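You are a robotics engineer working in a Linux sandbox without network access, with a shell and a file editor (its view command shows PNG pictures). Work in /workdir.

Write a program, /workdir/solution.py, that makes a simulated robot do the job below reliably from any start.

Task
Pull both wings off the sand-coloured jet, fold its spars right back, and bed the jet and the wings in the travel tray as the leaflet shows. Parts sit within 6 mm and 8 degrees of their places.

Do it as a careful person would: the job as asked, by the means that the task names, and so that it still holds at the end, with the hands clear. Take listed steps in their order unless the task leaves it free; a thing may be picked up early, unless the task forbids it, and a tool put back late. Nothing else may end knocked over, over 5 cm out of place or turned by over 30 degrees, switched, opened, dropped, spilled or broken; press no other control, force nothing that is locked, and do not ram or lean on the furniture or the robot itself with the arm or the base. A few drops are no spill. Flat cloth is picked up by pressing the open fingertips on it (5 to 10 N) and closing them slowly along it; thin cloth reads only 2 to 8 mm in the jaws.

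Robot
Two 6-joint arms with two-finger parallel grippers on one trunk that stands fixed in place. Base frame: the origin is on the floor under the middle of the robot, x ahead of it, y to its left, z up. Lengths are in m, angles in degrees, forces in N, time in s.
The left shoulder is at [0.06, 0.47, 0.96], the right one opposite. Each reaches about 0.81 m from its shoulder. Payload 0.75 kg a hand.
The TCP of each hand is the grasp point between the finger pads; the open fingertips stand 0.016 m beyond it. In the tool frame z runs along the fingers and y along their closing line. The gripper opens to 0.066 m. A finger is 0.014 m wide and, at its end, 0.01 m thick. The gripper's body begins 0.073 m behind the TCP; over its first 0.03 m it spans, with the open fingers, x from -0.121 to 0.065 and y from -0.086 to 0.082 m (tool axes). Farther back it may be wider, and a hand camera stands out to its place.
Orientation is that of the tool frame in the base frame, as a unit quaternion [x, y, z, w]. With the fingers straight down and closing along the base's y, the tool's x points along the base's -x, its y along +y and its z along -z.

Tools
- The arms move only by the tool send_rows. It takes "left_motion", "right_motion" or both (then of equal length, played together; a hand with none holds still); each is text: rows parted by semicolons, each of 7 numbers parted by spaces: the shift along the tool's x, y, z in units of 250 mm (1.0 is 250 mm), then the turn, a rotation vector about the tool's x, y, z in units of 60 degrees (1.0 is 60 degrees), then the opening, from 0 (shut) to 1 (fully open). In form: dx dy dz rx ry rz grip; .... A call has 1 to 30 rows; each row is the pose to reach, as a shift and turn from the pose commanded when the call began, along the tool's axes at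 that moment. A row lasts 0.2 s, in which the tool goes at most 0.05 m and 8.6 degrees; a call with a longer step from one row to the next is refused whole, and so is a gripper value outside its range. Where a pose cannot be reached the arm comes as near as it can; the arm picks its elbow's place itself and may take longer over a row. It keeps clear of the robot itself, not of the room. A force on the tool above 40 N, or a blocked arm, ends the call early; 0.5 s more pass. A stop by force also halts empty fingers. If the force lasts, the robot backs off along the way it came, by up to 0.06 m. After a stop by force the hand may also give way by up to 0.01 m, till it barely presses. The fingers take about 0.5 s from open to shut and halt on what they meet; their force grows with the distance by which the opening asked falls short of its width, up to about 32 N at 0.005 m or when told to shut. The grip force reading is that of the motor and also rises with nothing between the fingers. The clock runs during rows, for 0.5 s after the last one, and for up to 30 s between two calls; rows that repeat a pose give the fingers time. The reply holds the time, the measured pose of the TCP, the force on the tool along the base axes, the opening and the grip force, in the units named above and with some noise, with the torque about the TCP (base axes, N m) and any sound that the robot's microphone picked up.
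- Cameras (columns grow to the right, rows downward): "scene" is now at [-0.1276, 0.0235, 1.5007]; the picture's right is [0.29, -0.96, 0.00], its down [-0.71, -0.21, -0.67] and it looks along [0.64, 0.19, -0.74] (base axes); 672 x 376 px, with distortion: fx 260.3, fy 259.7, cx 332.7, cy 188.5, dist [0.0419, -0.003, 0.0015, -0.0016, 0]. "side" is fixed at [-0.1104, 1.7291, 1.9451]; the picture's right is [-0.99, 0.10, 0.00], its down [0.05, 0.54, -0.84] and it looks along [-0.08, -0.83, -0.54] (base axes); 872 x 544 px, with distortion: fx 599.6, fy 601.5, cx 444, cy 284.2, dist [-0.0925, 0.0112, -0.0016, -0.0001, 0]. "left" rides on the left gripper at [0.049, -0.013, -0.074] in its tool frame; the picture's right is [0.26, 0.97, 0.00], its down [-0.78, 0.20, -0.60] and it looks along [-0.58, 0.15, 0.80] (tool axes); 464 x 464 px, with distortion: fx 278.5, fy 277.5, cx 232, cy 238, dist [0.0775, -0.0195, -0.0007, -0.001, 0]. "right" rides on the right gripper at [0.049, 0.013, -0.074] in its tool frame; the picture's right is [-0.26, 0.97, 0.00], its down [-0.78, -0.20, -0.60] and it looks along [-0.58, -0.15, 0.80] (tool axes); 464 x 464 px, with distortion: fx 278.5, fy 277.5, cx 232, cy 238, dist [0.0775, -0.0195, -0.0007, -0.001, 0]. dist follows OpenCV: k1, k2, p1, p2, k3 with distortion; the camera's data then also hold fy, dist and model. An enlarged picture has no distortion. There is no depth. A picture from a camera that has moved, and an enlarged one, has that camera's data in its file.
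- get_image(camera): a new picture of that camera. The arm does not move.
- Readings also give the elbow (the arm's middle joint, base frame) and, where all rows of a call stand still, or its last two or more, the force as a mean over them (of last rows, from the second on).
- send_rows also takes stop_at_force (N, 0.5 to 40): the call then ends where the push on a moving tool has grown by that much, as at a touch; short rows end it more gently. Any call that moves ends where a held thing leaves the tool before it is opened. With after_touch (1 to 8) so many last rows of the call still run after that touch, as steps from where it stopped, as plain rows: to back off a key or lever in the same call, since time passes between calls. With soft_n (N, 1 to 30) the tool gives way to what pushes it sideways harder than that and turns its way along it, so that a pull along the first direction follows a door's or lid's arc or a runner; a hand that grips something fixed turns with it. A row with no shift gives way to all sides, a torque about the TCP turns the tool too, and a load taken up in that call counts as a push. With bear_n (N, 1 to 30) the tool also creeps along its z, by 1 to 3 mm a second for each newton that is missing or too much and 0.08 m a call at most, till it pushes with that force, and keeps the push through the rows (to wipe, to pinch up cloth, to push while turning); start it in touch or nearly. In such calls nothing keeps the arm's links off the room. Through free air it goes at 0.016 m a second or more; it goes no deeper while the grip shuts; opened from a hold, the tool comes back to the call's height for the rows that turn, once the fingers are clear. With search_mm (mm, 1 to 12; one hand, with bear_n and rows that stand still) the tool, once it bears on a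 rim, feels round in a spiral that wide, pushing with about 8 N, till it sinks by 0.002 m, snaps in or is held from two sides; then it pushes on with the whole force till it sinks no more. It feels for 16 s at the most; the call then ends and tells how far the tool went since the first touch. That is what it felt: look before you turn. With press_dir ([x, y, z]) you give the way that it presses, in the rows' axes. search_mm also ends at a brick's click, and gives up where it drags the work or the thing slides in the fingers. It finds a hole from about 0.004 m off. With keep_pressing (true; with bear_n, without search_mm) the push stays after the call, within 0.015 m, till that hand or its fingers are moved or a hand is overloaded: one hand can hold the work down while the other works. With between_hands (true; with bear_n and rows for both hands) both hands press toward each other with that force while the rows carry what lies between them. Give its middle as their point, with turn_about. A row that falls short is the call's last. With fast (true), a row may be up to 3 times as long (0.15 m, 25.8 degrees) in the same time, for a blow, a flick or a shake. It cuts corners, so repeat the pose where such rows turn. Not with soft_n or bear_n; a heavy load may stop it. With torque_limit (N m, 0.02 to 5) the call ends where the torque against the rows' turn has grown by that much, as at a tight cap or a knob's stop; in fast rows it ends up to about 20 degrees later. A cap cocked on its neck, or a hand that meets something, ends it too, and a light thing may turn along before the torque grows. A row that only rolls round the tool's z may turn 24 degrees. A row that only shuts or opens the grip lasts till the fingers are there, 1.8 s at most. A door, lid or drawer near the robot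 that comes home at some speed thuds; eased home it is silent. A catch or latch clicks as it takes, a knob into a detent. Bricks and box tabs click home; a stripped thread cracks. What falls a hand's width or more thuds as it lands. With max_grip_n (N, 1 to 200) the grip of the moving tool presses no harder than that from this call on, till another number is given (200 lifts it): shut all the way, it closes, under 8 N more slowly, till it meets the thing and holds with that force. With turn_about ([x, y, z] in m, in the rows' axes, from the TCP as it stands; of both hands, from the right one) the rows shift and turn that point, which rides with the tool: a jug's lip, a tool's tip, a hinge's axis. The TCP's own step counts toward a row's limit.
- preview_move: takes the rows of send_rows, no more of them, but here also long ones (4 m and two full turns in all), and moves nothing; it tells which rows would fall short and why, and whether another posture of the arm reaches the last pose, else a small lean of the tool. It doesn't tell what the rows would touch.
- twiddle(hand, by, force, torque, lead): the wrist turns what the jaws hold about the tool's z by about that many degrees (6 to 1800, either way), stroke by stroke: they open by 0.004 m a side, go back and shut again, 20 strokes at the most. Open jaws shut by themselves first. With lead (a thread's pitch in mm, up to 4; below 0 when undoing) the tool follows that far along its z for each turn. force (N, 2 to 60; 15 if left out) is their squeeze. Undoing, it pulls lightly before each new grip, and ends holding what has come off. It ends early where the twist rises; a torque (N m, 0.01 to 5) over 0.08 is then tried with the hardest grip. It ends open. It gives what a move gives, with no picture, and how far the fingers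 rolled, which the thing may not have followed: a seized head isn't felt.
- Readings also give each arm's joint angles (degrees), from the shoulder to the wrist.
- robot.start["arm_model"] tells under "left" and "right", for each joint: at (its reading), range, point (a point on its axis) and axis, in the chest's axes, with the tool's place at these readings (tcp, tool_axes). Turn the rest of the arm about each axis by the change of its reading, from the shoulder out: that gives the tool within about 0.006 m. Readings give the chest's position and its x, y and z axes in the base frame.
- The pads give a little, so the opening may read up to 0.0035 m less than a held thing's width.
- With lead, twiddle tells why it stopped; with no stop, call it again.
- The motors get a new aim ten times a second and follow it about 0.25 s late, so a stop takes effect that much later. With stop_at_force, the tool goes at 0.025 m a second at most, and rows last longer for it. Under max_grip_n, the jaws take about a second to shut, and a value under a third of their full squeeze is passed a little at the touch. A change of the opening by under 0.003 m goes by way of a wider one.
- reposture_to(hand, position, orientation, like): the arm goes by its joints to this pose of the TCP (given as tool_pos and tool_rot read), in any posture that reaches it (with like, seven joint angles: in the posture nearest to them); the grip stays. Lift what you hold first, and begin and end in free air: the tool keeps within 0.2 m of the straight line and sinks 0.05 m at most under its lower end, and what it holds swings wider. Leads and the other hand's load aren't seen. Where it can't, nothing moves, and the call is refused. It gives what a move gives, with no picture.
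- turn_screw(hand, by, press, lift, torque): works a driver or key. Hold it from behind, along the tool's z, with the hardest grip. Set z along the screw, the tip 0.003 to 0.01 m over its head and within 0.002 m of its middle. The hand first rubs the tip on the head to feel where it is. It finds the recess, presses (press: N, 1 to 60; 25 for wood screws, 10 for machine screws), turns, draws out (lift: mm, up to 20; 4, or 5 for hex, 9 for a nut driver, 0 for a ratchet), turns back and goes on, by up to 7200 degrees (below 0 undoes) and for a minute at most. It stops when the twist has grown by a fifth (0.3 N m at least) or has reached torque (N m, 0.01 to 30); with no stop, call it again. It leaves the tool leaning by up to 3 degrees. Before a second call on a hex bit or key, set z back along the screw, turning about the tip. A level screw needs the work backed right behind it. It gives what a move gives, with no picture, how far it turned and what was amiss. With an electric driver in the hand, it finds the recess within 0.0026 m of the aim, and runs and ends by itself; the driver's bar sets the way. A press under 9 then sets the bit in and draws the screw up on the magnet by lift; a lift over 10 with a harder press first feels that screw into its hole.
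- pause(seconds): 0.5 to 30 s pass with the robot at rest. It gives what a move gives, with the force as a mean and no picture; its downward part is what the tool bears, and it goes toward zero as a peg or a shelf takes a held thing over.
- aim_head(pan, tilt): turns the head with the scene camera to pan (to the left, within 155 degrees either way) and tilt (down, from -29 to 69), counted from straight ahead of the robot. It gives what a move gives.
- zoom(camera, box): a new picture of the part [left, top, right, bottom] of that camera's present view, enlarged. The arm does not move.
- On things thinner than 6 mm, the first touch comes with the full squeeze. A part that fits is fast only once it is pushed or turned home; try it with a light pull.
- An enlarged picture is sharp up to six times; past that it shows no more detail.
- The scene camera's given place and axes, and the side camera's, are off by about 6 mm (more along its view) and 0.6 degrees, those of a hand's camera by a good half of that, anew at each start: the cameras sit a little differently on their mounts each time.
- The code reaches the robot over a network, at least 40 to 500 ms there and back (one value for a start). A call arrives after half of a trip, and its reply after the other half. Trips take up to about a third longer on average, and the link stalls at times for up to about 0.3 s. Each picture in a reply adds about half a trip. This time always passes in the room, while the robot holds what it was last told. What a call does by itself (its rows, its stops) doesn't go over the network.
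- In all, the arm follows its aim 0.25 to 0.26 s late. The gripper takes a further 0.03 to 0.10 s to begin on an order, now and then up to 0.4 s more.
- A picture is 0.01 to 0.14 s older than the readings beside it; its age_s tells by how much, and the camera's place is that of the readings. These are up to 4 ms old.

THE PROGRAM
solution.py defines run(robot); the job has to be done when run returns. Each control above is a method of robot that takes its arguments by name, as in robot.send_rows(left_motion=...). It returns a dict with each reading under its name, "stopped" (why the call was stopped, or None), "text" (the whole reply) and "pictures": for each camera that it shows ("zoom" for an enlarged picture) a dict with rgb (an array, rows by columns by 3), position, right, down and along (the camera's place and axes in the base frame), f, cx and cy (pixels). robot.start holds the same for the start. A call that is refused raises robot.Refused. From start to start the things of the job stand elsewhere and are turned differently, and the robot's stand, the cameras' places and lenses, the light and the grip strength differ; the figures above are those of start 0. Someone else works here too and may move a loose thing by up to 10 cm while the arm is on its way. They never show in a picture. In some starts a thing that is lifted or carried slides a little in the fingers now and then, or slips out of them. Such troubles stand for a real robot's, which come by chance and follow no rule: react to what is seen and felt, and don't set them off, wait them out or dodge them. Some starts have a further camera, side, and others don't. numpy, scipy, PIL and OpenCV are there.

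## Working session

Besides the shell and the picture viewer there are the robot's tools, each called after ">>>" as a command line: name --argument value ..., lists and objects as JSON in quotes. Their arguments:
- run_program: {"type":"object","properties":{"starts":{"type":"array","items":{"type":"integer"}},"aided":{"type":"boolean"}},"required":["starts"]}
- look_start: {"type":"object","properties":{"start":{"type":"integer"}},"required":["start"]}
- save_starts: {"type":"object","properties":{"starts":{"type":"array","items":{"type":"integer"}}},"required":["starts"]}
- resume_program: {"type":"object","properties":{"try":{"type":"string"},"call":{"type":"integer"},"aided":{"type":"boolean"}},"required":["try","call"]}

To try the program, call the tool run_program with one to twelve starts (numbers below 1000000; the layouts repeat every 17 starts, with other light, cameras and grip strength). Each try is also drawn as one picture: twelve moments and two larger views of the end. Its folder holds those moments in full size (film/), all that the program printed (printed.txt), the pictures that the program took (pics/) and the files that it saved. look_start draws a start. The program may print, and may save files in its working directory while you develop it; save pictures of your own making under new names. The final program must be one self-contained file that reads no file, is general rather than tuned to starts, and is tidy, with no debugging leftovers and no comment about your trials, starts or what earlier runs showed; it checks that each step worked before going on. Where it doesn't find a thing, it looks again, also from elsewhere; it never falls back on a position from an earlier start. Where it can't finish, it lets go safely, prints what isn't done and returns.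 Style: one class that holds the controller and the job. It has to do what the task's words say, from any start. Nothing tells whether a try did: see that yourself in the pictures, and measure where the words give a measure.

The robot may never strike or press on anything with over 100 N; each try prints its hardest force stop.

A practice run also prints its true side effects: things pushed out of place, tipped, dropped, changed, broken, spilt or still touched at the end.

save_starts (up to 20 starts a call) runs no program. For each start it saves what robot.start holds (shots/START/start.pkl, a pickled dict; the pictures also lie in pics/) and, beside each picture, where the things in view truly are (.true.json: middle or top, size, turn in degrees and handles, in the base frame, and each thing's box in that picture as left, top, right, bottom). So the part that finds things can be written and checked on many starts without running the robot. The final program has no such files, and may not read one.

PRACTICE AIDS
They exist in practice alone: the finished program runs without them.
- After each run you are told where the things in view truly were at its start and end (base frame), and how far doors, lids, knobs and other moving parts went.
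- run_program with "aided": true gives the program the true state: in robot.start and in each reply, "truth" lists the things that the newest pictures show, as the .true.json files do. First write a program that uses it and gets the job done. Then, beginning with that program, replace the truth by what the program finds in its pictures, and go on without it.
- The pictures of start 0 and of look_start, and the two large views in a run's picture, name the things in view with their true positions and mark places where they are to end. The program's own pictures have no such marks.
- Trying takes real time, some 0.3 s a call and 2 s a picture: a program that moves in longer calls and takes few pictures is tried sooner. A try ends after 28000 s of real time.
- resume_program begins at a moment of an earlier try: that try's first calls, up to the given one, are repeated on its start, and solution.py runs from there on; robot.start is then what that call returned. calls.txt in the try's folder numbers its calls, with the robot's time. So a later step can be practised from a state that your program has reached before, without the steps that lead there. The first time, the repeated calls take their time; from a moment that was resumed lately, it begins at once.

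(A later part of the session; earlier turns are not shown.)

```bash
cd /workdir; sed -n 78,165p src/10_models.py; cat src/30_grips.py src/40_robot.py
```

```text
def jet_edges():
    half = ([edges(chain, "warm", 4) for chain in (DECK, TAILPLANE, *JET_PATCHES)]
            + [edges(seam, "seam", 5) for seam in JET_SEAMS])
    return merged(half + moved(MIRROR, half))


JET_EDGES = jet_edges()
JET_PLAN = [(rectangle((-75, 75), (-100, 190), 0), -0.4)] + [
    (place(mirror, outline), 1) for mirror in (np.eye(4), MIRROR)
    for outline in ([(0, -185, 0), (22, -160, 0), *DECK, (0, 45, 0)], TAILPLANE)]

# The starboard fin's root, and the starboard spar about its pivot; it folds clockwise.
FIN = shift(28.4, 0, 50) @ turn("y", 7.5)
JET_TOP = [(0, -40, 55), (30, 0, 53), (-30, 0, 53)]
WHEELS = [(0, 87, 0), (-50.5, -57, 0), (50.5, -57, 0)]
SPAR_PIVOT, SPAR_FOLD = (56.0, -43.0, 47.0), 48.0
SPAR = [(2, -10.9), (59.8, -20.1), (63.2, -4.1), (8, 11.1)]
SPAR_TOUCH, SPAR_FRONT = (50.0, -0.5, 0.0), np.array([0.265, 0.964, 0.0])
SPAR_SOLIDS = [prism(SPAR, -2, 2)]
SPAR_EDGES = [edges([(x, y, 1.3) for x, y in SPAR], "light", 3)]

# The starboard wing, about its middle, in the jet's axes. Its edges are sharp, its top is
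# sand-coloured with dark seams, and its underside is plain grey.
WING = [(-66.6, -27.3), (67.8, -32.6), (58.8, -12.7), (51.1, -6.9), (-51.8, 33.3), (-67.0, -9.0)]
WING_SEAMS = [[(-50, 25.5), (49.6, -11)], [(-62, -12.1), (57, -22.7)], [(-55, -4.2), (-38, -5.3)],
              [(-31.8, -8), (-31.8, -26)], [(-15.4, -9), (-16, -17)], [(8, -14), (8.7, -28)],
              [(49.8, -12), (52.3, -27)]]
WING_SOLIDS = [solid([(x, y, 0) for x, y in WING]
                     + [(0.9 * x, 0.6 * y - 3, z) for x, y in WING for z in (-2.5, 2.5)])]
WING_EDGES = merged(
    [edges([(x, y, 0) for x, y in WING], channel, 4, True, (0, -10, 0), (0, 0, face))
     for channel, face in (("warm", 1), ("light", -1))]
    + [edges([(x, y, 1.2) for x, y in seam], "seam", 4, facing=UP) for seam in WING_SEAMS])
WING_FACE = np.array([(x, y, 0) for x, y in product(range(-64, 65, 5), range(-32, 33, 5))
                      if cv2.pointPolygonTest(np.float32(WING), (x, y), True) > 2], float)
WING_TOP = [(-45, 3, 0), (-12, -3.6, 0), (25, -11, 0)]
WING_SWEEP, WING_ON_MAT, WING_ON_SPAR = 11.7, 2.5, shift(64, -13)
SIDES = {-1: "port", 1: "starboard"}


def handed(side):
    """Makes a starboard part into that of the given side."""
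    return MIRROR if side < 0 else np.eye(4)


def spar_frame(side, angle):
    return handed(side) @ shift(*SPAR_PIVOT) @ turn("z", -angle)


def new_tray(pose):
    return Record(name="tray", pose=pose, solids=TRAY_SOLIDS, edges=TRAY_EDGES)


def new_jet(pose, spars):
    solids = [each for side in SIDES for each in carried(spar_frame(side, spars[side]), SPAR_SOLIDS)]
    return Record(name="jet", pose=pose, spars=spars, solids=JET_SOLIDS + solids, edges=JET_EDGES)


def new_wing(side, pose):
    return Record(name=SIDES[side] + " wing", side=side, pose=pose,
                  solids=carried(handed(side), WING_SOLIDS), edges=moved(handed(side), WING_EDGES))


# The hand, in the tool's frame.
FINGER = [solid([(x, y, z) for z, back, front, thickness in
                 ((FINGERTIP, -7, 7, 9), (-50, -32, 26, 30), (-73, -32, 26, 30))
                 for x in (back, front) for y in (0, thickness)])]
HAND_BODY = [block((-30, 22), (-86, 86), (-73, -99)), block((-45, 30), (-38, 38), (-99, -215)),
             block((-121, -45), (-24, 24), (-93, -138))]
HAND_CAMERA = [block((22, 65), (-30, -2), (-68, -100))]


@lru_cache(maxsize=None)
def hand_solids(side, opening):
    """The two fingers, then the rest of the left (side 1) or the right hand."""
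    across = np.diag([1.0, -1, 1, 1])
    finger = carried(shift(y=opening / 2), FINGER)
    return (finger + carried(across, finger) + HAND_BODY
            + (HAND_CAMERA if side > 0 else carried(across, HAND_CAMERA)))


@lru_cache(maxsize=None)
def hand_points(side, opening):
    solids = hand_solids(side, opening)
    return np.vstack([each.corners for each in solids] + [skin_of(np.eye(4), solids)[::25]])


def finger_edges(opening):


# ---------------------------------------------------------------- grips and resting places

STATIONS, PITCHES = (-30, -20, -8, 5, 22), (-42, -30, -15, 0, 10, 18, 25, 33, 40, 47)
JET_AT_HAND, WING_AT_HAND = (-20, 250), (-60, 120)
LOOKOUTS = np.array([(0.0, 150, 0), (0, -200, 0), (-60, 370, 0), (-130, 0, 0)])


def wing_grips(side, face, room, stations, pitches=PITCHES):
    """Grips across a wing's chord, coming at its top (face 1) or its underside, with some room
    beyond its edges. The fingertips are at a station along its span, and the hand is pitched to its
    root. As the wing tapers, it is the fingers' corners on the root's side that must pass its edges."""
    span, chord = (handed(side) @ turn("z", -WING_SWEEP))[:3, :2].T
    grips = []
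    for station, pitch, way, deep in product(stations, pitches, (-1, 1), {False, room > 12}):
        sine, cosine = np.sin(np.radians(pitch)), np.cos(np.radians(pitch))
        raised = 10 * max(0, -sine)
        bite = min(room, 4.5 + 4.5 * deep + raised)
        tips = place(handed(side), (station, -8.5 - 0.21 * station, face * (5 * abs(sine) - bite)))
        width = 41.7 - 0.33 * station
        if bite - raised > 1.5:
            grips.append(Record(key=(side, station, pitch, way), width=width, force=20.0,
                                pose=tool_at(tips, sine * span - face * cosine * UP, way * chord),
                                opening=min(FULL_OPENING, width + 18),
                                cost=(pitch / 40) ** 2 + ((station + 8) / 35) ** 2 + (not deep)))
    return grips


def changed(grip, **changes):
    return Record(**{**vars(grip), **changes})


def fin_grips():
    """Grips low on the jet's fins. They bear its weight best with the hand pitched to the tail."""
    grips = []
    for side, way, (pitch, y, z, cost) in product(SIDES, (-1, 1), (
            (-20, -158, -2, 2.5), (0, -148, -4, 1.5), (20, -142, -3, 0.8), (35, -137, -2, 0),
            (45, -136, -1, 0.1))):
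        fin = handed(side) @ FIN
        along = fin[:3, :3] @ -slanted(-90, pitch)
        grips.append(Record(key=(0, side, pitch, way), width=2.2, force=200.0, opening=26.0,
                            pose=tool_at(place(fin, (0, y, z)), along, way * side * fin[:3, 0]),
                            cost=cost + (way < 0)))
    return grips


def spots_on_mat(feet, height):
    """Level poses all over the mat at which some feet stand on it."""
    poses = np.array([shift(x, y, height) @ turn("z", angle) for x, y, angle in
                      product(range(-160, 141, 20), range(0, 401, 20), range(0, 360, 15))])
    return poses[(np.abs(spread_over(poses, feet)[..., :2]) < MAT - 8).all((1, 2))]


def spread_over(poses, points):
    """The points of a thing at each of many poses."""
    return np.asarray(points, float) @ poses[:, :3, :3].transpose(0, 2, 1) + poses[:, None, :3, 3]


def way_in(tool):
    return [tool @ shift(z=-back) for back in (0, 12, 30)]


def fingertips(pose, opening):
    return place(pose, rectangle((-5, 5), (-opening / 2 - 7, opening / 2 + 7), FINGERTIP))


def corners_of(thing):
    return np.vstack([each.corners for each in thing.solids])


def cheapest_chain(cost, final):
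    """The cheapest chain of (option, spot) pairs, picking and putting by turns, from spot 0 to a
    spot with a final cost. The cost of each option at each spot is given; each leg adds its own."""
    values = [final]
    for _ in range(3):
        onward = (cost + values[-1]).min(1, keepdims=True)
        values.append(np.minimum(final, (cost + onward).min(0) + 2.5))
    chain, spot = [], 0
    while np.isfinite(values[-1][spot]) and values.pop()[spot] < final[spot]:
        option = int((cost[:, spot] + (cost + values[-1]).min(1)).argmin())
        chain.append((option, spot))
        spot = int((cost[option] + values[-1]).argmin())
        chain.append((option, spot))
    return chain

class Trouble(Exception):
    """A step did not work out."""


class NoWay(Trouble):
    """A step cannot be done as things stand."""


class JetPacker:
    """Controls both arms and does the job."""

    def __init__(self, robot):
        self.robot = robot
        self.reply = robot.start
        self.base = np.eye(4)
        self.head = np.eye(4)
        self.gains = {}
        self.wide = None
        self.tray = None
        self.jet = None
        self.wings = {}
        self.spars = {side: 0.0 for side in SIDES}
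        self.tight, self.searches = {}, 0
        self.failures, self.folds, self.tries = Counter(), Counter(), Counter()
        self.left, self.right = self.arms = self.new_arm("left", 1), self.new_arm("right", -1)

    # ------------------------------------------------------------ where the arms are

    def new_arm(self, name, side):
        arm = Record(name=name, side=side, shoulder=shift(60, side * 470, 960), errors=np.zeros(21),
                     doubt=np.diag(ARM_SPREAD ** 2.0), looked_from=None, load=None,
                     grip=None, hold=None, goal=None, opening=FULL_OPENING, parked=False,
                     trim=np.zeros((2, 6)))
        arm.aim = self.reading(arm)
        arm.mount = inverse(arm.aim) @ self.shoot(name).pose
        arm.camera = arm.mount
        return arm

    def reading(self, arm):
        return frame(Rotation.from_quat(self.reply[arm.name + "_tool_rot"]).as_matrix(),
                     1000 * np.array(self.reply[arm.name + "_tool_pos"]))

    def width(self, arm):
        return 1000 * self.reply[arm.name + "_width"]

    def force(self, arm):
        return np.array(self.reply[arm.name + "_ft_force"])

    def joints(self, arm):
        """The joint readings, refined by the tool's position, which is read more finely."""
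        joints = np.delete(self.reply[arm.name + "_joint angles"], 2)
        joints[[0, 3, 5]] *= -arm.side
        spots = np.array([(arm.shoulder @ forward(joints + change))[:3, 3] for change in np.eye(7, 6, -1)])
        return joints + np.linalg.pinv((spots[1:] - spots[0]).T) @ (self.reading(arm)[:3, 3] - spots[0])

    def true_pose(self, arm, joints, errors=None):
        errors = arm.errors if errors is None else errors
        return (nudge(self.base @ arm.shoulder, errors[:6])
                @ forward(joints + errors[6:12] + errors[15:]) @ shift(*errors[12:15]))

    def tool(self, arm):
        return self.true_pose(arm, self.joints(arm))

    def joints_for(self, arm, pose):
        """The joint readings at which the tool truly has this pose."""
        foot = nudge(self.base @ arm.shoulder, arm.errors[:6])
        return (backward(inverse(foot) @ pose @ shift(*-arm.errors[12:15]))
                - arm.errors[6:12] - arm.errors[15:])

    def reaches(self, arm, pose):
        joints = self.joints_for(arm, pose)
        return bool((joints > JOINT_LOW).all() and (joints < JOINT_HIGH).all())

    def learn(self, arm, slopes, step, noise):
        """A Kalman update of the arm's errors."""
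        gain = arm.doubt @ slopes.T @ np.linalg.inv(slopes @ arm.doubt @ slopes.T + noise)
        arm.errors = arm.errors + gain @ step
        arm.doubt = arm.doubt - gain @ slopes @ arm.doubt
        arm.doubt = (arm.doubt + arm.doubt.T) / 2

    # ------------------------------------------------------------ moving

    def play(self, arm, aims, **options):
        """Send the arm through commanded poses. Tells why, if it did not get to the end."""
        steps = []
        for last, aim in zip([arm.aim] + aims, aims):
            count = int(max(apart(last, aim) / (49, 8.4))) + 1
            steps += [nudge(last, gap(last, aim) * (k + 1) / count) for k in range(count)]
        for first in range(0, len(steps), 30):
            rows = []
            for aim in steps[first:first + 30]:
                step = gap(np.eye(4), inverse(arm.aim) @ aim) / np.repeat([250, 60], 3)
                rows.append(" ".join(f"{value:.5f}" for value in (*step, arm.opening / FULL_OPENING)))
            self.reply = self.robot.send_rows(**{arm.name + "_motion": "; ".join(rows)}, **options)
            arm.aim = aim
            halt = self.reply["stopped"] or ("out of reach" in self.reply["text"] and "out of reach")
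            if halt:
                for each in self.arms if self.reply["stopped"] else [arm]:
                    each.aim, each.goal = self.reading(each), self.tool(each)
                    if f"({each.name} hand): the held thing left" in halt:
                        each.load = None
                return halt
        return None

    def move(self, arm, *poses, pace=25.0, **options):
        """Go along straight lines through poses; pace is the longest row. The command of a turning
        joint leads by its friction, and that of a resting joint only by its sag, or it would creep."""
        def command(joints, sense):
            lag = JOINT_LAG + arm.trim
            lag[:, 1] *= np.hypot(*(forward(joints) @ shift(z=-100))[:2, 3]) / 500
            return arm.shoulder @ forward(joints + lag.mean(0) + sense * (lag[1] - lag[0]) / 2)

        aims, last, before, sense = [], arm.goal, self.joints(arm), np.zeros(6)
        for goal in poses:
            count = int(max(apart(last, goal) / (pace, min(6.0, 0.3 * pace + 1)))) + 1
            for part in np.arange(1, count + 1) / count:
                joints = self.joints_for(arm, nudge(last, part * gap(last, goal)))
                turning = np.abs(joints - before) > JOINT_CLOSE
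                sense = np.where(turning, np.sign(joints - before), sense)
                before = np.where(turning, joints, before)
                aims.append(command(joints, sense))
            last = goal
        arm.goal = last
        halt = self.play(arm, aims + aims[-1:] * 3 + [command(joints, 0)], **options)
        if halt:
            raise Trouble(f"the {arm.name} arm halted: {halt}")
        return sense

    def settle(self, arm, pose, within=1.0, tries=6, pace=10.0):
        """Go to a pose and trim the command until the tool is there. Gives the distance left."""
        for _ in range(tries):
            sense = self.move(arm, pose, pace=pace)
            miss = self.joints_for(arm, pose) - self.joints(arm)
            arm.trim = np.clip(arm.trim + 0.7 * miss * [sense < 0, sense > 0], -1.5, 1.5)
            distance, angle = apart(self.tool(arm), pose)
            if distance < within and angle < 0.6 * within + 0.2:
                break
        return distance

    def set_jaws(self, arm, opening, **options):
        arm.opening = float(np.clip(opening, 0, FULL_OPENING))
        if self.play(arm, [arm.aim] * 2, **options):
            self.play(arm, [arm.aim] * 2, **options)
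        return self.width(arm)

    def wait(self, seconds):
        self.reply = self.robot.pause(seconds=seconds)

    def route(self, arm, goal, height):
        """Tool poses that lead up to a height, across with the joints turning evenly, and down."""
        first, last = (np.clip(self.joints_for(arm, shift(z=max(0.0, height - pose[2, 3])) @ pose),
                               JOINT_LOW, JOINT_HIGH) for pose in (self.tool(arm), goal))
        start, end = self.true_pose(arm, first), self.true_pose(arm, last)
        count = int(max(np.abs(last - first).max() / 5.5, apart(start, end)[0] / 35)) + 2
        poses = []
        for part in np.linspace(0, 1, count):
            pose = self.true_pose(arm, first + part * (last - first))
            pose[2, 3] = max(pose[2, 3], start[2, 3] + part * (end[2, 3] - start[2, 3]))
            poses.append(pose)
        return poses + [goal]

    def travel(self, arm, goal, height=150.0, pace=45.0):
        arm.trim, arm.goal, arm.parked = arm.trim / 2, self.tool(arm), False
        self.move(arm, *self.route(arm, goal, height), pace=pace)
        if apart(self.tool(arm), goal)[0] > 14:
            raise Trouble(f"the {arm.name} arm did not get where it was sent")

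    def park(self, arm):
        """Take the arm out of the other arm's and the scene camera's way."""
        if not arm.parked:
            for _ in range(2):
                with suppress(Trouble):
                    self.travel(arm, self.base @ parking(arm.side), height=200)
                    break
            self.reset(arm)

    def begin(self, arm):
        self.play(arm, [shift(z=max(0.0, 1040 - arm.aim[2, 3])) @ arm.aim])
        self.reset(arm)

    def reset(self, arm):
        """Go to the parking pose by an absolute move, after which the arm's command is known."""
        arm.aim, arm.parked, arm.grip = parking(arm.side), True, None
        self.reply = self.robot.reposture_to(
            hand=arm.name, position=list(arm.aim[:3, 3] / 1000),
            orientation=list(Rotation.from_matrix(arm.aim[:3, :3]).as_quat()))
        if self.reply["stopped"]:
            arm.aim = self.reading(arm)
```

```bash
cd /workdir; cat src/50_look.py src/60_find.py
```

```text
    # ------------------------------------------------------------ looking

    def shoot(self, camera, box=None):
        if box is None:
            return read_view(self.robot.get_image(camera=camera)["pictures"][camera])
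        return read_view(self.robot.zoom(camera=camera, box=[float(v) for v in box])["pictures"]["zoom"])

    def balance(self, camera, view):
        gains = self.gains.get(camera)
        gains = colour_gains(view) if gains is None else gains
        self.gains[camera] = gains
        develop(view, np.ones(3) if gains is None else gains)

    def screens(self, *without):
        """The things on the board, as (pose, solids) pairs."""
        things = [thing for thing in (self.tray, self.jet, *self.wings.values())
                  if thing is not None and not any(thing is other for other in without)]
        return [(thing.pose, thing.solids) for thing in things]

    def grid_screens(self):
        return self.screens(self.tray) + [(self.tray.pose, TRAY_SPACE)]

    def register(self, view, spread, lost):
        """Fit a hand's view to the board; the fit's step corrects the tool's pose. Where the view
        may be lost by a square of the grid, it is first fitted to what does not repeat."""
        pivot = shift(*view.tool[:3, 3])

        def sighted(lines, things):
            groups = visible(view, lines, np.eye(4), self.grid_screens(), within=2.3 * view.pose[2, 3])
            for thing in things:
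                if thing is None or any(thing is arm.load for arm in self.arms):
                    continue
                groups += moved(thing.pose, visible(view, thing.edges, thing.pose, self.screens(), 0.5))
            return [(view, moved(inverse(pivot), groups))]

        start = pivot
        if lost:
            marks, reach = sighted(MAT_EDGES, (self.tray, self.jet)), np.linalg.cholesky(spread[:3, :3])
            fits = [align(shift(*reach @ step) @ pivot, marks, pivot, spread, (12, 8, 5, 3))
                    for step in product(range(-3, 4), range(-3, 4), (-1.3, 0, 1.3))
                    if np.linalg.norm(step) < 3.4]
            start = max(fits, key=lambda fit: fit.score).pose
        fit = align(start, sighted(GRID + MAT_EDGES, [self.tray]), pivot, spread, (5, 3, 2))
        fit.step = gap(pivot, pivot @ inverse(fit.pose) @ pivot)
        fit.good = fit.score > 0.4 and fit.support.sum() > 25
        if lost:
            check = align(fit.pose, marks, fit.pose, 1e-6 * np.eye(6), [3])
            fit.good &= check.score > 0.5 and check.support.sum() > 40
        return fit

    def find_workplace(self):
        """Find the board with the scene camera, and register that camera to it."""
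        for pan, tilt in ((0, 48), (0, 40), (15, 50), (-15, 50)):
            self.reply = self.robot.aim_head(pan=pan, tilt=tilt)
            self.wide = self.shoot("scene")
            develop(self.wide, np.ones(3))
            rough = find_board(self.wide)
            if rough.score < 0.3:
                continue
            self.base = self.head = inverse(rough.pose)
            self.tray = new_tray(TRAY_ON_MAT)
            for spans, groups, reaches in (([(-428, 428)], MAT_EDGES, (30, 20, 14, 9, 6, 4)),
                                           ([(-10, 428), (-428, -10)], GRID + MAT_EDGES, (5, 3, 2, 2))):
                views = [self.scene_view(rectangle((-168, 168), span, 0)) for span in spans]
                sightings = [(view, visible(view, groups, np.eye(4), self.grid_screens()))
                             for view in views]
                fit = align(np.eye(4), sightings, np.eye(4), np.diag([400.0] * 3 + [2, 2, 9]), reaches)
                self.head = inverse(fit.pose) @ self.head
            if fit.score > 0.3:
                eye = self.wide.pose[:3, 3]
                level = turn("z", heading(self.head))
                self.base = shift(*place(self.head, eye) - place(level, eye)) @ level
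                return fit
        raise Trouble("the board with the tray is not to be seen")

    def scene_view(self, points):
        """An enlarged picture from the scene camera that takes in these points."""
        pixels = project(self.wide, place(inverse(self.head), points))
        size = self.wide.size
        half = size / 2 * np.clip((np.ptp(pixels, axis=0) / size).max() * 1.05, 1 / 6, 1)
        middle = np.clip((pixels.min(0) + pixels.max(0)) / 2, half, size - half)
        view = self.shoot("scene", np.r_[middle - half, middle + half])
        view.pose = self.head @ view.pose
        self.balance("scene", view)
        for arm in (self.left, self.right):
            view.screens.append((self.tool(arm), hand_solids(arm.side, round(self.width(arm)))))
        return view

    def find_fingers(self, arm):
        """Measure where the hand's camera sits, from the outline of the open fingers."""
        view = self.shoot(arm.name)
        develop(view, np.ones(3))
        view.pose = np.eye(4)
        outline = moved(inverse(arm.mount), finger_edges(self.width(arm)))
        spread = np.diag([3.0, 3, 3, 0.3, 0.3, 0.3]) ** 2
        fits = [align(shift(x, y), [(view, outline)], np.eye(4), spread, (2.5, 1.5, 0.8))
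                for x, y in product((-6, -3, 0, 3, 6), repeat=2)]
        best = max(fits, key=lambda fit: fit.score)
        if best.score > 0.6:
            arm.camera = arm.mount @ inverse(best.pose)
        return best

    def hand_view(self, arm):
        """A picture from a hand's camera, registered to the board. It also calibrates the arm."""
        view = self.shoot(arm.name)
        joints = backward(inverse(arm.shoulder) @ view.pose @ inverse(arm.mount))
        if arm.looked_from is not None:
            stays = np.r_[np.ones(15), np.exp(-np.abs(joints - arm.looked_from).sum() / 60 - 0.05)
                          * np.ones(6)]
            arm.errors = arm.errors * stays
            arm.doubt = arm.doubt * np.outer(stays, stays) + np.diag((1 - stays ** 2) * ARM_SPREAD ** 2)
        arm.looked_from = joints

        def refresh():
            view.tool = self.true_pose(arm, joints)
            view.pose = view.tool @ arm.camera
            if arm.load is not None:
                arm.load.pose = view.tool @ arm.hold
            view.screens = [(view.tool, hand_solids(arm.side, round(self.width(arm)))[:2])]
            slopes = np.array([gap(view.tool, self.true_pose(arm, joints, arm.errors + 0.01 * change))
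                               for change in np.eye(21)]).T / 0.01
            return slopes, slopes @ arm.doubt @ slopes.T

        slopes, spread = refresh()
        self.balance(arm.name, view)
        before = arm.errors, arm.doubt
        if np.trace(spread[3:, 3:]) > 1.5 ** 2:
            spin = grid_turn(view)
            if spin is not None:
                self.learn(arm, slopes[3:], spin, 0.16 * np.eye(3))
                slopes, spread = refresh()
        view.fit = self.register(view, spread, lost=np.trace(spread[:3, :3]) > 6 ** 2)
        view.sure = view.fit.good
        if view.sure:
            noise = np.linalg.inv(view.fit.told + 1e-4 * np.eye(6))
            self.learn(arm, slopes, (spread + noise) @ np.linalg.solve(spread, view.fit.step), noise)
        else:
            arm.errors, arm.doubt = before
        refresh()
        return view

    def look_around(self, arm, point, bearings=(-55, 55, 0)):
        """Views of a point by a hand's camera from several sides, with the wrist turned each time."""
        views = []
        for bearing in bearings:
            poses, costs = [], []
            for angle, spin in product((15, 30, 45, 55), range(0, 360, 30)):
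                sight = -slanted(self.bearing(arm, point) + bearing * min(1, 30 / angle), angle)
                aimed = tool_at(point - 150 * sight, sight, slanted(spin, 90)) @ turn("y", 20)
                poses.append(shift(*point - 230 * sight - place(aimed, arm.camera[:3, 3])) @ aimed)
                twist = self.joints_for(arm, poses[-1])[5]
                costs.append(self.strain(arm, poses[-1]) + abs(angle - 30) / 20
                             + abs(twist - 1.4 * bearing) / 60 + max(0, 130 - poses[-1][2, 3]) / 10)
            if np.isfinite(min(costs)):
                arm.opening = FULL_OPENING
                self.travel(arm, poses[np.argmin(costs)], height=140)
                views.append(self.hand_view(arm))
        return [view for view in views if view.sure]

    def calibrate(self, arm, point):
        """Look at the board until the arm's errors are known. Gives the views."""
        self.find_fingers(arm)
        for shifted in ((0, 0, 0), (-60, 0, 0), (-40, -200 * arm.side, 0)):
            views = self.look_around(arm, point + shifted)
            if len(views) > 1:
                return views
            arm.errors, arm.doubt = np.zeros(21), np.diag(ARM_SPREAD ** 2.0)
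        raise Trouble(f"the {arm.name} hand's camera does not make out the board")

    # ------------------------------------------------------------ finding the things

    def fit(self, thing, views, spread, reaches, start=None):
        """Fit a thing to some views. It strays from where it is believed to be by the spread."""
        others, backdrops = self.screens(thing), self.screens(thing, self.tray)
        fit = Record(pose=thing.pose if start is None else start)
        for stage in (reaches[:-1], reaches[-1:]):
            own = [] if "wing" in thing.name else [(fit.pose, thing.solids)]
            sightings = [(view, visible(view, thing.edges, fit.pose, others + own, 0.5, backdrops))
                         for view in views]
            fit = align(fit.pose, sightings, thing.pose, np.diag(np.square(spread)), stage)
        fit.worth = (fit.support - 0.3).sum()
        return fit

    def find_tray(self, views):
        """Measure the tray where it was, and else look for it all over the board."""
        spread, reaches = (60, 60, 0.1, 0.05, 0.05, 20), (6, 4, 3, 2)
        best = self.fit(self.tray, views, spread, reaches)
        if best.score < 0.5:
            evidence = [(view, np.clip(view.warm, -0.4, 0.4) * unscreened(view, [])) for view in views]
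            for _, pose in search(evidence, TRAY_PLAN, TRAY_RIM - 8, 3, range(-45, 46, 3)):
                fit = self.fit(self.tray, views, spread, reaches, shift(z=-pose[2, 3]) @ pose)
                best = max(best, fit, key=lambda fit: fit.worth)
        self.tray.pose = best.pose

    def find_jet(self, views):
        """Measure the jet where it was, and else look for it all over the board."""
        def fits(pose):
            level = shift(z=self.ground(pose[:3, 3]) - pose[2, 3]) @ levelled(pose)
            standing = self.fit(new_jet(level, self.spars), views, (15, 15, 2, 1.5, 1.5, 8), (9, 6, 3, 2))
            tipped = self.fit(new_jet(standing.pose, self.spars), views, (15, 15, 12, 8, 8, 8), (9, 6, 3, 2))
            tipped.worth *= 0.85
            return [standing, tipped]

        last, self.jet = self.jet, None
        options = fits(last.pose) if last else []
        if not options or options[0].score < 0.6:
            evidence = [(view, coloured(view, 1, self.tray.pose, [])) for view in views]
            for _, pose in search(evidence, JET_PLAN, 52, 4, range(0, 360, 4)):
                options += fits(pose)
        best = max(options, key=lambda fit: fit.worth)
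        if best.score > 0.3 and best.support.sum() > 40:
            self.jet = new_jet(best.pose, self.spars)

    def measure_spars(self, views):
        jet = self.jet
        screens = self.screens(jet) + [(jet.pose, JET_SOLIDS)]

        def worth(side, angle):
            outline = moved(spar_frame(side, angle), SPAR_EDGES)
            sightings = [(view, visible(view, outline, jet.pose, screens, 0)) for view in views]
            return (align(jet.pose, sightings, jet.pose, 1e-6 * np.eye(6), [2.5]).support - 0.25).sum()

        for side in SIDES:
            angle = max(np.arange(0, SPAR_FOLD + 1, 3), key=partial(worth, side))
            angle = max(angle + np.arange(-2, 2.1, 0.5), key=partial(worth, side))
            if worth(side, angle) > 4:
                self.spars[side] = angle
        jet.solids = new_jet(jet.pose, self.spars).solids

    def find_wings(self, views, known):
        """Measure the wings where they were, and else look for them all over the board, either way
        up, the plainer one first."""
        for _ in SIDES:
            tray, others = self.tray.pose, self.screens(self.tray)
            evidence = {face: [(view, coloured(view, face, tray, others + [(tray, mask)])) for view in views]
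                        for face, mask in ((1, TRAY_WALLS), (-1, TRAY_WALLS + TRAY_PRINTS))}
            missing = sorted(SIDES.keys() - self.wings.keys())
            options = [self.weigh_wing(side, pose, True, views, evidence)
                       for side in missing for pose in self.wing_places(side, known)]
            plain = any(wing.score > 0.58 and wing.worth > 1.2 for wing in options)
            guesses = [(wing.side, wing.pose, False) for wing in known if wing.side in missing]
            guesses += [] if plain else self.wing_guesses(missing, evidence)
            options += [self.weigh_wing(*guess, views, evidence) for guess in guesses]
            best = max(options, key=lambda wing: wing.worth)
            for _ in range(2):
                if not best.level and best.score < 0.72:
                    best = max([best] + [self.weigh_wing(best.side, nudge(best.pose, step), False, views, evidence)
                                         for step in JOLTS], key=lambda wing: wing.worth)
            if best.worth > 0.25 and best.score > 0.2:
                self.wings[best.side] = best

    def wing_places(self, side, known):
        """Where a wing may well lie level: in its bed, on its spar, or on the mat where it was."""
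        poses = [self.tray.pose @ WING_BEDS[side]]
        if self.jet is not None:
            poses.append(self.jet.pose @ spar_frame(side, self.spars[side]) @ WING_ON_SPAR @ handed(side))
        for pose in (wing.pose for wing in known if wing.side == side):
            if lean(pose) < 4 and abs(pose[2, 3] - WING_ON_MAT) < 5:
                flip = turn("x", 0 if pose[2, 2] > 0 else 180)
                poses.append(shift(z=WING_ON_MAT - pose[2, 3]) @ levelled(pose) @ flip)
        return poses

    def wing_guesses(self, sides, evidence):
        """Rough poses of wings, and whether they would lie level there."""
        found = []
        for side, (face, height) in product(sides, ((1, WING_ON_MAT), (-1, WING_ON_MAT),
                                                    (1, 25), (-1, 25), (1, 48), (-1, 48))):
            flip = turn("x", 90 - 90 * face)
            outline = place(flip @ handed(side), [(x, y, 0) for x, y in WING])
            shapes = [(outline * (1.12, 1.25, 1), -0.5), (outline, 1)]
            found += [(score, side, pose @ flip) for score, pose in search(evidence[face], shapes, height, 4)]
        guesses, top = [], max(score for score, *_ in found)
        for score, side, pose in found:
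            if score > 0.5 * top and self.misfit(new_wing(side, pose)) < 22:
                guesses.append((side, pose, False))
                if pose[2, 3] == WING_ON_MAT:
                    guesses += [(side, shift(z=height) @ pose, True)
                                for height in {0.0, float(self.ground(pose[:3, 3]))}]
        return guesses

    def weigh_wing(self, side, pose, level, views, evidence):
        """A wing fitted from a guess, with what speaks for it: its colour, its edges and seams,
        and that it rests on something."""
        wing = new_wing(side, pose)
        fit = self.fit(wing, views, (10, 10, 0.5, 0.4, 0.4, 8) if level else (12, 12, 12, 10, 10, 10),
                       (8, 5, 3, 2))
        wing.pose, wing.level, wing.score = fit.pose, level, fit.score
        face = place(wing.pose @ handed(side), WING_FACE)
        cover = sum(sample(picture, project(view, face)).mean()
                    for view, picture in evidence[1 if wing.pose[2, 2] > 0 else -1])
        wing.worth = ((cover + min(fit.worth / 60, 8 * cover)) * (1.1 if level else 1)
                      / (1 + (max(0, self.misfit(wing) - 4) / 8) ** 2))
        return wing

    def misfit(self, wing):
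        """How far a wing floats clear of all things, or is sunk in them."""
        skin = skin_of(wing.pose, wing.solids)[::4]
        height = (skin[:, 2] - self.ground(skin)).min()
        room = min(clearance(pose, solids, skin) for pose, solids in self.screens(wing))
        return max(min(room, height), -height, -room - 4)

    def ground(self, points):
        """The height of what lies under points: the tray's floor, the mat, the table or nothing."""
        in_tray = (np.abs(place(inverse(self.tray.pose), points)[..., :2]) < TRAY).all(-1)
        on_mat = (np.abs(points[..., :2]) < MAT).all(-1)
        return np.select([in_tray, on_mat, points[..., 0] > TABLE_EDGE], [TRAY_FLOOR, 0.0, TABLE], -700.0)

    def follow(self, arm, thing, with_scene=False, doubt=3.0):
        """Look at a thing with a hand's camera and correct its pose, and the hold on it."""
        if thing is arm.load and self.width(arm) < 0.4 * arm.grip.width:
            arm.load = None
            raise Trouble(f"the {thing.name} slipped out of the fingers")
        views = [self.hand_view(arm)]
        if with_scene:
            views.append(self.scene_view(place(thing.pose, corners_of(thing))))
        resting = thing is not arm.load and lean(thing.pose) < 1.5 and doubt <= 3
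        spread = doubt * np.array([1, 1, 0.3, 0.3, 0.3, 1] if resting else [1] * 6)
        fit = self.fit(thing, views, spread, (2.5 * doubt, 4, 2.5, 1.5))
        if fit.score < 0.7:
            pivot = views[0].tool if thing is arm.load else thing.pose
            for step in JOLTS:
                start = pivot @ nudge(np.eye(4), step) @ inverse(pivot) @ thing.pose
                other = self.fit(thing, views, 3 * spread, (8, 5, 4, 2.5, 1.5), start)
                fit = other if other.worth > 1.15 * fit.worth + 2 else fit
        if fit.score < 0.42 or fit.support.sum() < 12:
            if not with_scene:
                return self.follow(arm, thing, True, doubt)
            raise Trouble(f"the {thing.name} is not where it should be")
        thing.pose = fit.pose
        if thing is arm.load:
            arm.hold = inverse(views[0].tool) @ fit.pose
        return fit

    def follow_jet(self, arm, way):
        """Look how far the jet came along as something on it was pulled some way."""
        jet, before = self.jet, self.jet.pose
        views = [self.hand_view(arm), self.scene_view(place(before, corners_of(jet)))]
        jet.pose = max((self.fit(jet, views, (30, 30, 2, 2, 2, 8), (9, 6, 3, 2), shift(*part * way) @ before)
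                        for part in np.linspace(0, 1, 5)), key=lambda fit: fit.worth).pose
        return gap(before, jet.pose)[:3] @ way / (way @ way)

    def follow_tray(self):
        """Look whether the tray was moved. Gives by how much."""
        before = self.tray.pose
        self.find_tray([self.scene_view(rectangle((-200, 230), (-440, 20), 20))])
        if (apart(before, self.tray.pose) < (3, 1)).all():
            self.tray.pose = before
        return self.tray.pose @ inverse(before)

    def overview(self):
        """Park the arms and take enlarged pictures of both halves of the board."""
        for arm in self.arms:
            self.park(arm)
        return [self.scene_view(rectangle((-200, 230), span, 20)) for span in ((-30, 470), (-440, 20))]

    def start_up(self):
        for arm in self.arms:
            self.begin(arm)
        self.find_workplace()
        self.find_things(self.overview())
        self.calibrate(self.right, self.tray.pose[:3, 3] + (-20, 60, 0))
        self.park(self.right)
        return self.calibrate(self.left, np.array([0.0, 230, 0]))

    def find_things(self, views, earlier=()):
        known, self.wings = [*self.wings.values(), *earlier], {}
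        self.find_tray(views)
        self.find_jet(views)
        if self.jet is not None:
            self.measure_spars(views)
        self.find_wings(views, known)

    def survey(self, views=()):
        """Find all things anew. The scene camera cannot tell how high a wing lies, so a hand's
        camera looks too unless the wing lies level where it was believed to be. For a missing
        thing it looks somewhere else each time."""
        last, views = self.wings, self.overview() + list(views)
        self.find_things(views)
        points = [wing.pose[:3, 3] for side, wing in self.wings.items() if not wing.level or wing.score < 0.5
                  or side not in last or (apart(last[side].pose, wing.pose) > (8, 4)).any()]
        points += [last[side].pose[:3, 3] for side in last.keys() - self.wings.keys()]
        if self.jet is not None and (len(self.wings) < 2 or lean(self.jet.pose) > 6):
            points.append(self.jet.pose[:3, 3])
        if self.jet is None or len(self.wings) < 2:
            points.append(LOOKOUTS[self.searches % len(LOOKOUTS)])
            self.searches += 1
        views = views[:2]
        for point in points:
            arm = self.left if place(inverse(self.base), point)[1] > 0 else self.right
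            self.clear_the_way(arm)
            views += self.look_around(arm, point, (-55, 55))
        if points:
            self.find_things(views, last.values())
```

```bash
cd /workdir; cat src/70_plan.py src/90_job.py
```

```text
    # ------------------------------------------------------------ planning

    def strain(self, arm, poses):
        """What it costs an arm to take these poses: more near its limits, endless beyond them."""
        joints = self.joints_for(arm, poses)
        room = np.minimum(joints - JOINT_LOW, JOINT_HIGH - joints)
        return np.where(room > 0, 1.5 * np.clip(1 - room / 25, 0, 1) ** 2, np.inf).sum(-1)

    def obstacles(self, *without):
        """Points on the things."""
        return np.vstack([skin_of(*screen) for screen in self.screens(*without)])

    def crowding(self, arm, poses, opening, obstacles):
        """What it costs a hand to pass these poses: more near things, endless where it touches."""
        solids, points = hand_solids(arm.side, round(opening)), hand_points(arm.side, round(opening))
        body, room = np.vstack([each.corners for each in solids[2:]]), np.inf
        for pose in poses:
            x, _, z = place(arm.shoulder @ forward(self.joints_for(arm, pose)), points).T
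            near = obstacles[np.abs(obstacles - pose[:3, 3]).max(1) < 220]
            room = min(room, clearance(pose, solids[:2], near), clearance(pose, solids[2:], near) - 3,
                       place(pose, body)[:, 2].min() - 10, np.maximum(x - STAND_FRONT, z - STAND_TOP).min(),
                       self.leeway(place(pose, points)).min() - 5)
            if room < 0.5:
                return np.inf
        return max(0.0, 7 - room) / 3

    def leeway(self, points):
        """How far points stay from the leaflet, the wall and the robot's stand."""
        x, _, z = np.moveaxis(place(inverse(self.base), points), -1, 0)
        return np.min([depth(LEAFLET_SPACE, points), points[..., 1] - WALL,
                       np.maximum(x - STAND_FRONT, z - STAND_TOP)], axis=0)

    def tip_height(self, pose, opening):
        tips = fingertips(pose, opening)
        return (tips[:, 2] - self.ground(tips)).min()

    def free_spots(self, thing):
        """The poses on the mat at which a thing can be set down clear of the others."""
        if thing is self.jet:
            poses, probes = spots_on_mat(WHEELS, 0), corners_of(thing)
            scale, margin = (1, 1, 1), 14
        else:
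            feet = place(handed(thing.side), [(-35, -30, 0), (-25, 35, 0), (20, -30, 0), (20, 15, 0)])
            poses = spots_on_mat(feet, WING_ON_MAT)
            probes = place(handed(thing.side), [*WING_FACE[::12], *[(x, y, 0) for x, y in WING]])
            scale, margin = (1, 1, 0.7), 18
        others = np.vstack([self.obstacles(thing, *self.wings_on_jet() * (thing is self.jet)),
                            skin_of(self.tray.pose, TRAY_SPACE)])
        tree = cKDTree(np.unique(np.round(others * scale / 4), axis=0) * 4)
        probes = spread_over(poses, probes)
        free = np.isinf(tree.query(probes * scale, distance_upper_bound=margin)[0])
        return poses[(free & (self.leeway(probes) > margin)).all(1)]

    def stops(self, thing):
        """The free spots that lie between the arms."""
        spots = self.free_spots(thing)
        x, y, _ = place(inverse(self.base), spots[:, :3, 3]).T
        return spots[np.hypot(x - 60, np.abs(y) + 470) < (820 if thing is self.jet else 690)]

    def grips_for(self, thing):
        if thing is self.jet:
            return fin_grips()
        if any(arm.load is thing for arm in self.arms):
            return wing_grips(thing.side, 1, WING_ON_MAT, STATIONS)
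        height, ground = thing.pose[2, 3], self.ground(thing.pose[:3, 3])
        grips = wing_grips(thing.side, np.sign(thing.pose[2, 2]), max(WING_ON_MAT, height - ground),
                           STATIONS + (36, 50) * bool(height > TRAY_RIM))
        narrow = [changed(grip, opening=grip.width + 8, cost=grip.cost + 2) for grip in grips]
        return grips + narrow * bool(ground > 0)

    def plan(self, thing, goals, wishes=0.0, stops=(), grips=None, arms=None, avoid=NOWHERE):
        """The first leg, as (arm, grip, pose), of the cheapest way to bring a thing to one of some
        goals, each with its cost. On the way it may be set down at stops and taken up anew."""
        held = [(arm, changed(arm.grip, pose=inverse(arm.hold))) for arm in self.arms if arm.load is thing]
        options = held + list(product(arms or self.arms, grips or self.grips_for(thing)))
        poses = np.array([thing.pose, *goals, *stops])
        final = np.r_[np.inf, wishes + np.zeros(len(goals)), np.full(len(stops), np.inf)]
        cost = np.array([self.strain(arm, poses @ grip.pose)
                         + self.strain(arm, shift(z=35) @ poses @ grip.pose) / 2
                         + grip.cost / 2 + self.failures[arm.name, grip.key] for arm, grip in options])
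        cost[[self.tip_height(thing.pose @ grip.pose, grip.opening) < -5 for _, grip in options], 0] = np.inf
        if held:
            cost[:, 0] = np.r_[0, np.full(len(options) - 1, np.inf)]
        obstacles, checked = np.vstack([self.obstacles(thing), avoid]), {(0, 0)} if held else set()
        while chain := cheapest_chain(cost, final):
            fresh = [link for link in chain if link not in checked]
            for option, spot in fresh:
                arm, grip = options[option]
                opening = grip.width + 7 if spot == chain[-1][1] else grip.opening
                cost[option, spot] += self.crowding(arm, way_in(poses[spot] @ grip.pose), opening, obstacles)
                checked.add((option, spot))
            if fresh:
                continue
            for (option, start), (_, end) in zip(chain[::2], chain[1::2]):
                arm, grip = options[option]
                if thing is self.jet and not self.jet_path(arm, grip.pose, *poses[[start, end]]):
                    cost[option, end if start == 0 else start] = np.inf
                    break
            else:
                return *options[chain[0][0]], poses[chain[1][1]]
        raise NoWay(f"no way was found to move the {thing.name}")

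    def jet_path(self, arm, grip, start, goal):
        """Poses that take the jet low and level from above its start to above its goal, or None."""
        low = all(self.ground(place(pose, WHEELS)).max() <= 0 for pose in (start, goal))
        start, goal = (shift(z=(22 if low else 48) - pose[2, 3]) @ levelled(pose) for pose in (start, goal))
        short = (heading(goal) - heading(start) + 180) % 360 - 180
        touching = [wing for wing in self.wings.values()
                    if clearance(self.jet.pose, self.jet.solids, skin_of(wing.pose, wing.solids)) < 5]
        obstacles = self.obstacles(self.jet, *touching)
        for swing, back in product((short, short - np.copysign(360, short)), (0, WRIST)):
            pivot = shift(*place(grip, (0, 0, -back)))
            step = np.r_[gap(start @ pivot, goal @ pivot)[:3], 0, 0, swing]
            count = int(max(np.linalg.norm(step[:3]) / 30, abs(swing) / 6)) + 1
            path = np.array([nudge(start @ pivot, step * k / count) @ inverse(pivot) for k in range(count + 1)])
            if (abs(swing) < 200 and np.isfinite(self.strain(arm, path @ grip)).all()
                    and np.abs(np.diff(self.joints_for(arm, path @ grip), axis=0)).max() < 25
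                    and self.leeway(spread_over(path, corners_of(self.jet))).min() > 10
                    and all(clearance(pose, self.jet.solids, obstacles) > 5 for pose in path[1::2])
                    and np.isfinite(self.crowding(arm, path[1::2] @ grip, 2, obstacles))):
                return list(path)
        return None

    def wings_on_jet(self):
        """The wings that the jet bears, the highest first."""
        def borne(wing):
            skin = skin_of(wing.pose, wing.solids)
            skin = skin[skin[:, 2] > self.jet.pose[2, 3] + 28]
            return len(skin) and clearance(self.jet.pose, self.jet.solids, skin - 3 * UP) < 4

        return sorted(filter(borne, self.wings.values()), key=lambda wing: -wing.pose[2, 3])

    def aloft(self, wing):
        corners = place(wing.pose, corners_of(wing))
        return (corners[:, 2] - self.ground(corners)).min() > 8

    def on_spar(self, wing):
        spars = self.jet.solids[len(JET_SOLIDS):]
        return clearance(self.jet.pose, spars, skin_of(wing.pose, wing.solids)) < -0.5

    def ways_off(self, wing):
        """The poses to which a wing can be drawn off the jet, and how much it rubs on the way.
        From a spar it comes off along its span."""
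        jet, skin = self.jet, skin_of(wing.pose, wing.solids)[::3]
        ways = [UP] + [slanted(bearing, angle) for bearing in range(0, 360, 20) for angle in (50, 87)]
        if self.on_spar(wing):
            ways = [unit((wing.pose @ handed(wing.side) @ turn("z", -WING_SWEEP))[:3, 0] * (1, 1, 0))]
        rooms = np.array([[clearance(jet.pose, jet.solids, skin + way * step) for step in range(4, 140, 4)]
                          for way in ways])
        rubbing = np.clip(3 - rooms, 0, None).sum(1)
        best = [k for k in rubbing.argsort()[:10] if rubbing[k] < rubbing.min() + 8]
        return ([shift(*ways[k] * (4 * (rooms[k] < 5).sum() + 14)) @ wing.pose for k in best],
                rubbing[best] / 3)

    def other(self, arm):
        return self.left if arm is self.right else self.right

    def team_up(self, wing, task):
        """An arm and its grip on a fin, best the one by a wing, and the plan that the task makes for
        the other arm, which has to avoid the first one's hand and the room under its forearm."""
        jet, obstacles = self.jet, self.obstacles(self.jet)
        options = [(self.strain(arm, jet.pose @ grip.pose) + grip.cost + self.failures[arm.name, grip.key]
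                    + (grip.key[1] != wing.side), arm, grip) for arm, grip in product(self.arms, fin_grips())]
        for cost, holder, hold in sorted(options, key=lambda option: option[0]):
            tool = jet.pose @ hold.pose
            if np.isinf(cost) or np.isinf(self.crowding(holder, way_in(tool), hold.opening, obstacles)):
                continue
            forearm = np.linspace(place(tool, (0, 0, -WRIST)), (self.base @ holder.shoulder)[:3, 3], 40)
            hand = place(tool, hand_points(holder.side, round(hold.opening)))
            avoid = np.vstack([hand + step for step in 1.5 * JOLTS[:, :3]]
                              + [forearm * (1, 1, part) for part in np.linspace(0, 1.2, 12)])
            with suppress(NoWay):
                return holder, hold, task(arms=[self.other(holder)], avoid=avoid)
        raise NoWay("the hands cannot both get at the jet")

    def ease(self, arm, thing, grips, spots):
        """For each of some spots of the jet, what it costs an arm to take the jet there by the
        easiest of some grips, or to take a wing on it and draw it off."""
        ends = [thing.pose] + ([] if thing is self.jet else self.ways_off(thing)[0][:1])
        obstacles, least = self.obstacles(thing), np.full(len(spots), np.inf)
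        for grip in grips:
            hand = hand_solids(arm.side, round(grip.opening))
            room = min(clearance(tool, hand, obstacles) for tool in way_in(thing.pose @ grip.pose))
            if room > 1.5:
                strain = sum(self.strain(arm, spots @ (inverse(self.jet.pose) @ end @ grip.pose)) for end in ends)
                least = np.minimum(least, strain + grip.cost / 2 + max(0, 7 - room) / 3)
        return least

    def finger_path(self, points, fronts, obstacles, arms=None, avoid=NOWHERE):
        """An arm, and the poses in which its shut fingers touch some points in turn: with their
        side, from the given fronts, or with their tips where the fronts are None."""
        finger, best = skin_of(np.eye(4), hand_solids(1, 0)[:2]), (np.inf, None, None)
        obstacles = np.vstack([obstacles, avoid])
        for arm, angle, spin in product(arms or self.arms, (0, 12, 24, 34, 42, 50), range(0, 360, 30)):
            upright = tool_at(np.zeros(3), -slanted(self.bearing(arm, points[0]), angle), slanted(spin, 90))
            skin = place(upright, finger)
            if fronts is None:
                tips = points - skin[skin[:, 2].argmin()] * (0.5, 0.5, 1)
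            else:
                side = skin[np.abs(skin[:, 2] - 7) < 3]
                tips = points - 7 * UP - (side @ fronts.T).min(0)[:, None] * fronts
            path = [shift(*tip) @ upright for tip in tips]
            cost = (angle / 30) ** 2 + self.strain(arm, np.array([*path, shift(z=40) @ path[0]])).max()
            if cost < best[0]:
                cost += self.crowding(arm, path[::2], 0, obstacles)
                best = min(best, (cost, arm, path), key=lambda choice: choice[0])
        if best[1] is None:
            raise NoWay("the fingers cannot get there")
        return best[1:]

    def bearing(self, arm, point):
        """The direction from a point to an arm's shoulder."""
        x, y, _ = (self.base @ arm.shoulder)[:3, 3] - point
        return np.degrees(np.arctan2(y, x))

    def meeting(self, giver, taker):
        """Where, low over the mat, a held wing can pass to the other hand, and that hand's grip."""
        def effort(arm, tools):
            lowest = spread_over(tools, hand_points(arm.side, 66)[:64])[..., 2].min(1)
            return (self.strain(arm, tools) + self.strain(arm, tools @ shift(z=-70))
                    + np.where(lowest > 20, 0, np.inf))

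        wing, obstacles, hold = giver.load, self.obstacles(giver.load), inverse(giver.hold)
        poses = np.array([shift(x, y, z) @ turn("z", swivel) @ turn("x", tilt + giver.side * 90) @ turn("z", spin)
                          for x, y, z, swivel, tilt, spin in
                          product((-80, -10), (70, 140), (90, 130, 180), (-25, 0, 25), (-25, 0, 25), range(0, 360, 30))])
        given = (effort(giver, poses @ hold) + poses[:, 2, 3] / 40
                 + np.abs(self.joints_for(giver, poses @ hold)[:, 5]) / 200)
        poses, given = poses[np.isfinite(given)], given[np.isfinite(given)]
        giving = skin_of(hold, hand_solids(giver.side, round(self.width(giver))))
        choices = []
        for grip in wing_grips(wing.side, 1, 5, STATIONS, (0, 10, 18, 25, 33)):
            room = clearance(grip.pose, hand_solids(taker.side, round(grip.opening)), giving)
            cost = (given + effort(taker, poses @ grip.pose) + grip.cost + max(0, 18 - room) / 4
                    + self.failures[taker.name, grip.key])
            choices += [(cost[k], poses[k], grip) for k in cost.argsort()[:20] if room > 6 and cost[k] < np.inf]
        for _, pose, grip in sorted(choices, key=lambda choice: choice[0]):
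            if clearance(pose, wing.solids, obstacles) > 15 and not any(
                    self.crowding(arm, [tool, tool @ shift(z=-70)], FULL_OPENING, obstacles)
                    for arm, tool in ((giver, pose @ hold), (taker, pose @ grip.pose))):
                return pose, grip
        raise NoWay(f"the {wing.name} cannot be handed over")

    # ------------------------------------------------------------ the job

    def bedded(self, thing, slack=1.0):
        if thing is None:
            return False
        distance, angle = apart(self.beds(thing)[0][0], thing.pose)
        return distance < 4 * slack and angle < (2.5 if thing is self.jet else 5) * slack

    def unfolded(self):
        return [side for side in SIDES if self.jet.spars[side] < SPAR_FOLD - 0.6 - 0.7 * self.folds[side]]

    def undone(self):
        """What is left to do, in words."""
        if self.jet is None:
            return ["the jet was not found"]
        return ([f"the {SIDES[side]} spar is not folded" for side in self.unfolded()]
                + ["the jet is not in its bed"] * (not self.bedded(self.jet))
                + [f"the {name} wing is not in its bed" for side, name in SIDES.items()
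                   if not self.bedded(self.wings.get(side))])

    def next_steps(self):
        """The steps that may come next, the best first, each with what it is done to."""
        if self.jet is None:
            return []
        borne = self.wings_on_jet()
        aloft = list(filter(self.aloft, borne))
        tight = [wing for wing in aloft if self.tight.get(wing.side, self.on_spar(wing) and not wing.level)]
        loose = sorted((wing for wing in self.wings.values() if not self.bedded(wing)),
                       key=lambda wing: (-round(wing.pose[2, 3] / 5), wing.pose[1, 3]))
        steps = [(self.take_off, wing) for wing in borne if not any(wing is other for other in tight)]
        if aloft:
            return (steps + list(product([self.pry, self.work_loose, self.bring_jet_between, self.take_off], tight))
                    + list(product([self.bring_jet_nearer, self.drag], (wing for _, wing in steps if self.aloft(wing)))))
        if self.unfolded():
            return steps + list(product([self.fold], self.unfolded())) + [(self.centre, self.jet), (self.drag, self.jet)]
        if not self.bedded(self.jet):
            return steps + [(self.stow, self.jet), *product([self.lay_aside], loose), (self.drag, self.jet)]
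        return ([(self.stow if wing.pose[2, 2] > 0 else self.turn_over, wing) for wing in loose]
                + list(product([self.lay_aside], (wing for wing in loose if not wing.level)))
                + list(product([self.drag], loose)))

    def stow(self, thing):
        self.deliver(thing, *self.beds(thing), self.stops(thing))

    def take_step(self):
        """Do the first of the next steps that can be done, unless it has had more than its share
        of tries. Tells whether there was one."""
        steps = {(step.__name__, getattr(thing, "name", thing)): partial(step, thing)
                 for step, thing in self.next_steps()}
        for key in sorted(steps, key=lambda key: self.tries[key] // PATIENCE.get(key[0], 1)):
            self.tries[key] += 1
            try:
                steps[key]()
                return True
            except NoWay:
                self.tries[key] -= 1
                if any(arm.load for arm in self.arms):
                    raise
        return False

    def put_down(self, arm):
        """Lower what a hand holds till it rests on whatever is under it."""
        thing = arm.load
        skin = skin_of(arm.goal @ arm.hold, thing.solids)[::3]
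        drop, most = 0, min((skin[:, 2] - self.ground(skin)).min(), self.tip_height(arm.goal, self.width(arm)))
        while drop < min(most, 400) - 2 and all(clearance(pose, solids, skin - drop * UP) > 3
                                                for pose, solids in self.screens(thing)):
            drop += 2
        self.move(arm, shift(z=-drop) @ arm.goal, pace=6, stop_at_force=12)

    def recover(self):
        """After a step that failed, put down what is still held, let go and draw back."""
        for arm in self.arms:
            if arm.parked:
                continue
            if arm.grip is not None:
                self.failures[arm.name, arm.grip.key] += 1
            arm.goal = self.tool(arm)
            if arm.load is not None and self.width(arm) > 0.5 * arm.grip.width:
                with suppress(Trouble):
                    self.put_down(arm)
            with suppress(Trouble):
                self.release(arm)
            arm.load = None

    def work(self):
        """Look and do the next step, till the job is seen to be done or no step is left."""
        undone, views, idle = ["the board was not made out"], None, 0
        for steps_left in reversed(range(MOST_STEPS + 1)):
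            try:
                views = self.start_up() if views is None else []
                self.survey(views)
                undone = self.undone()
                if not undone or not steps_left or idle == len(LOOKOUTS):
                    break
                idle = 0 if self.take_step() else idle + 1
            except (Trouble, self.robot.Refused) as trouble:
                print(f"A step failed: {trouble}.")
                self.recover()
        for arm in self.arms:
            self.park(arm)
        print(f"Not done: {'; '.join(undone)}." if undone else
              "Done: the spars are folded, and the jet and both wings are in the tray.")


def run(robot):
    JetPacker(robot).work()
```

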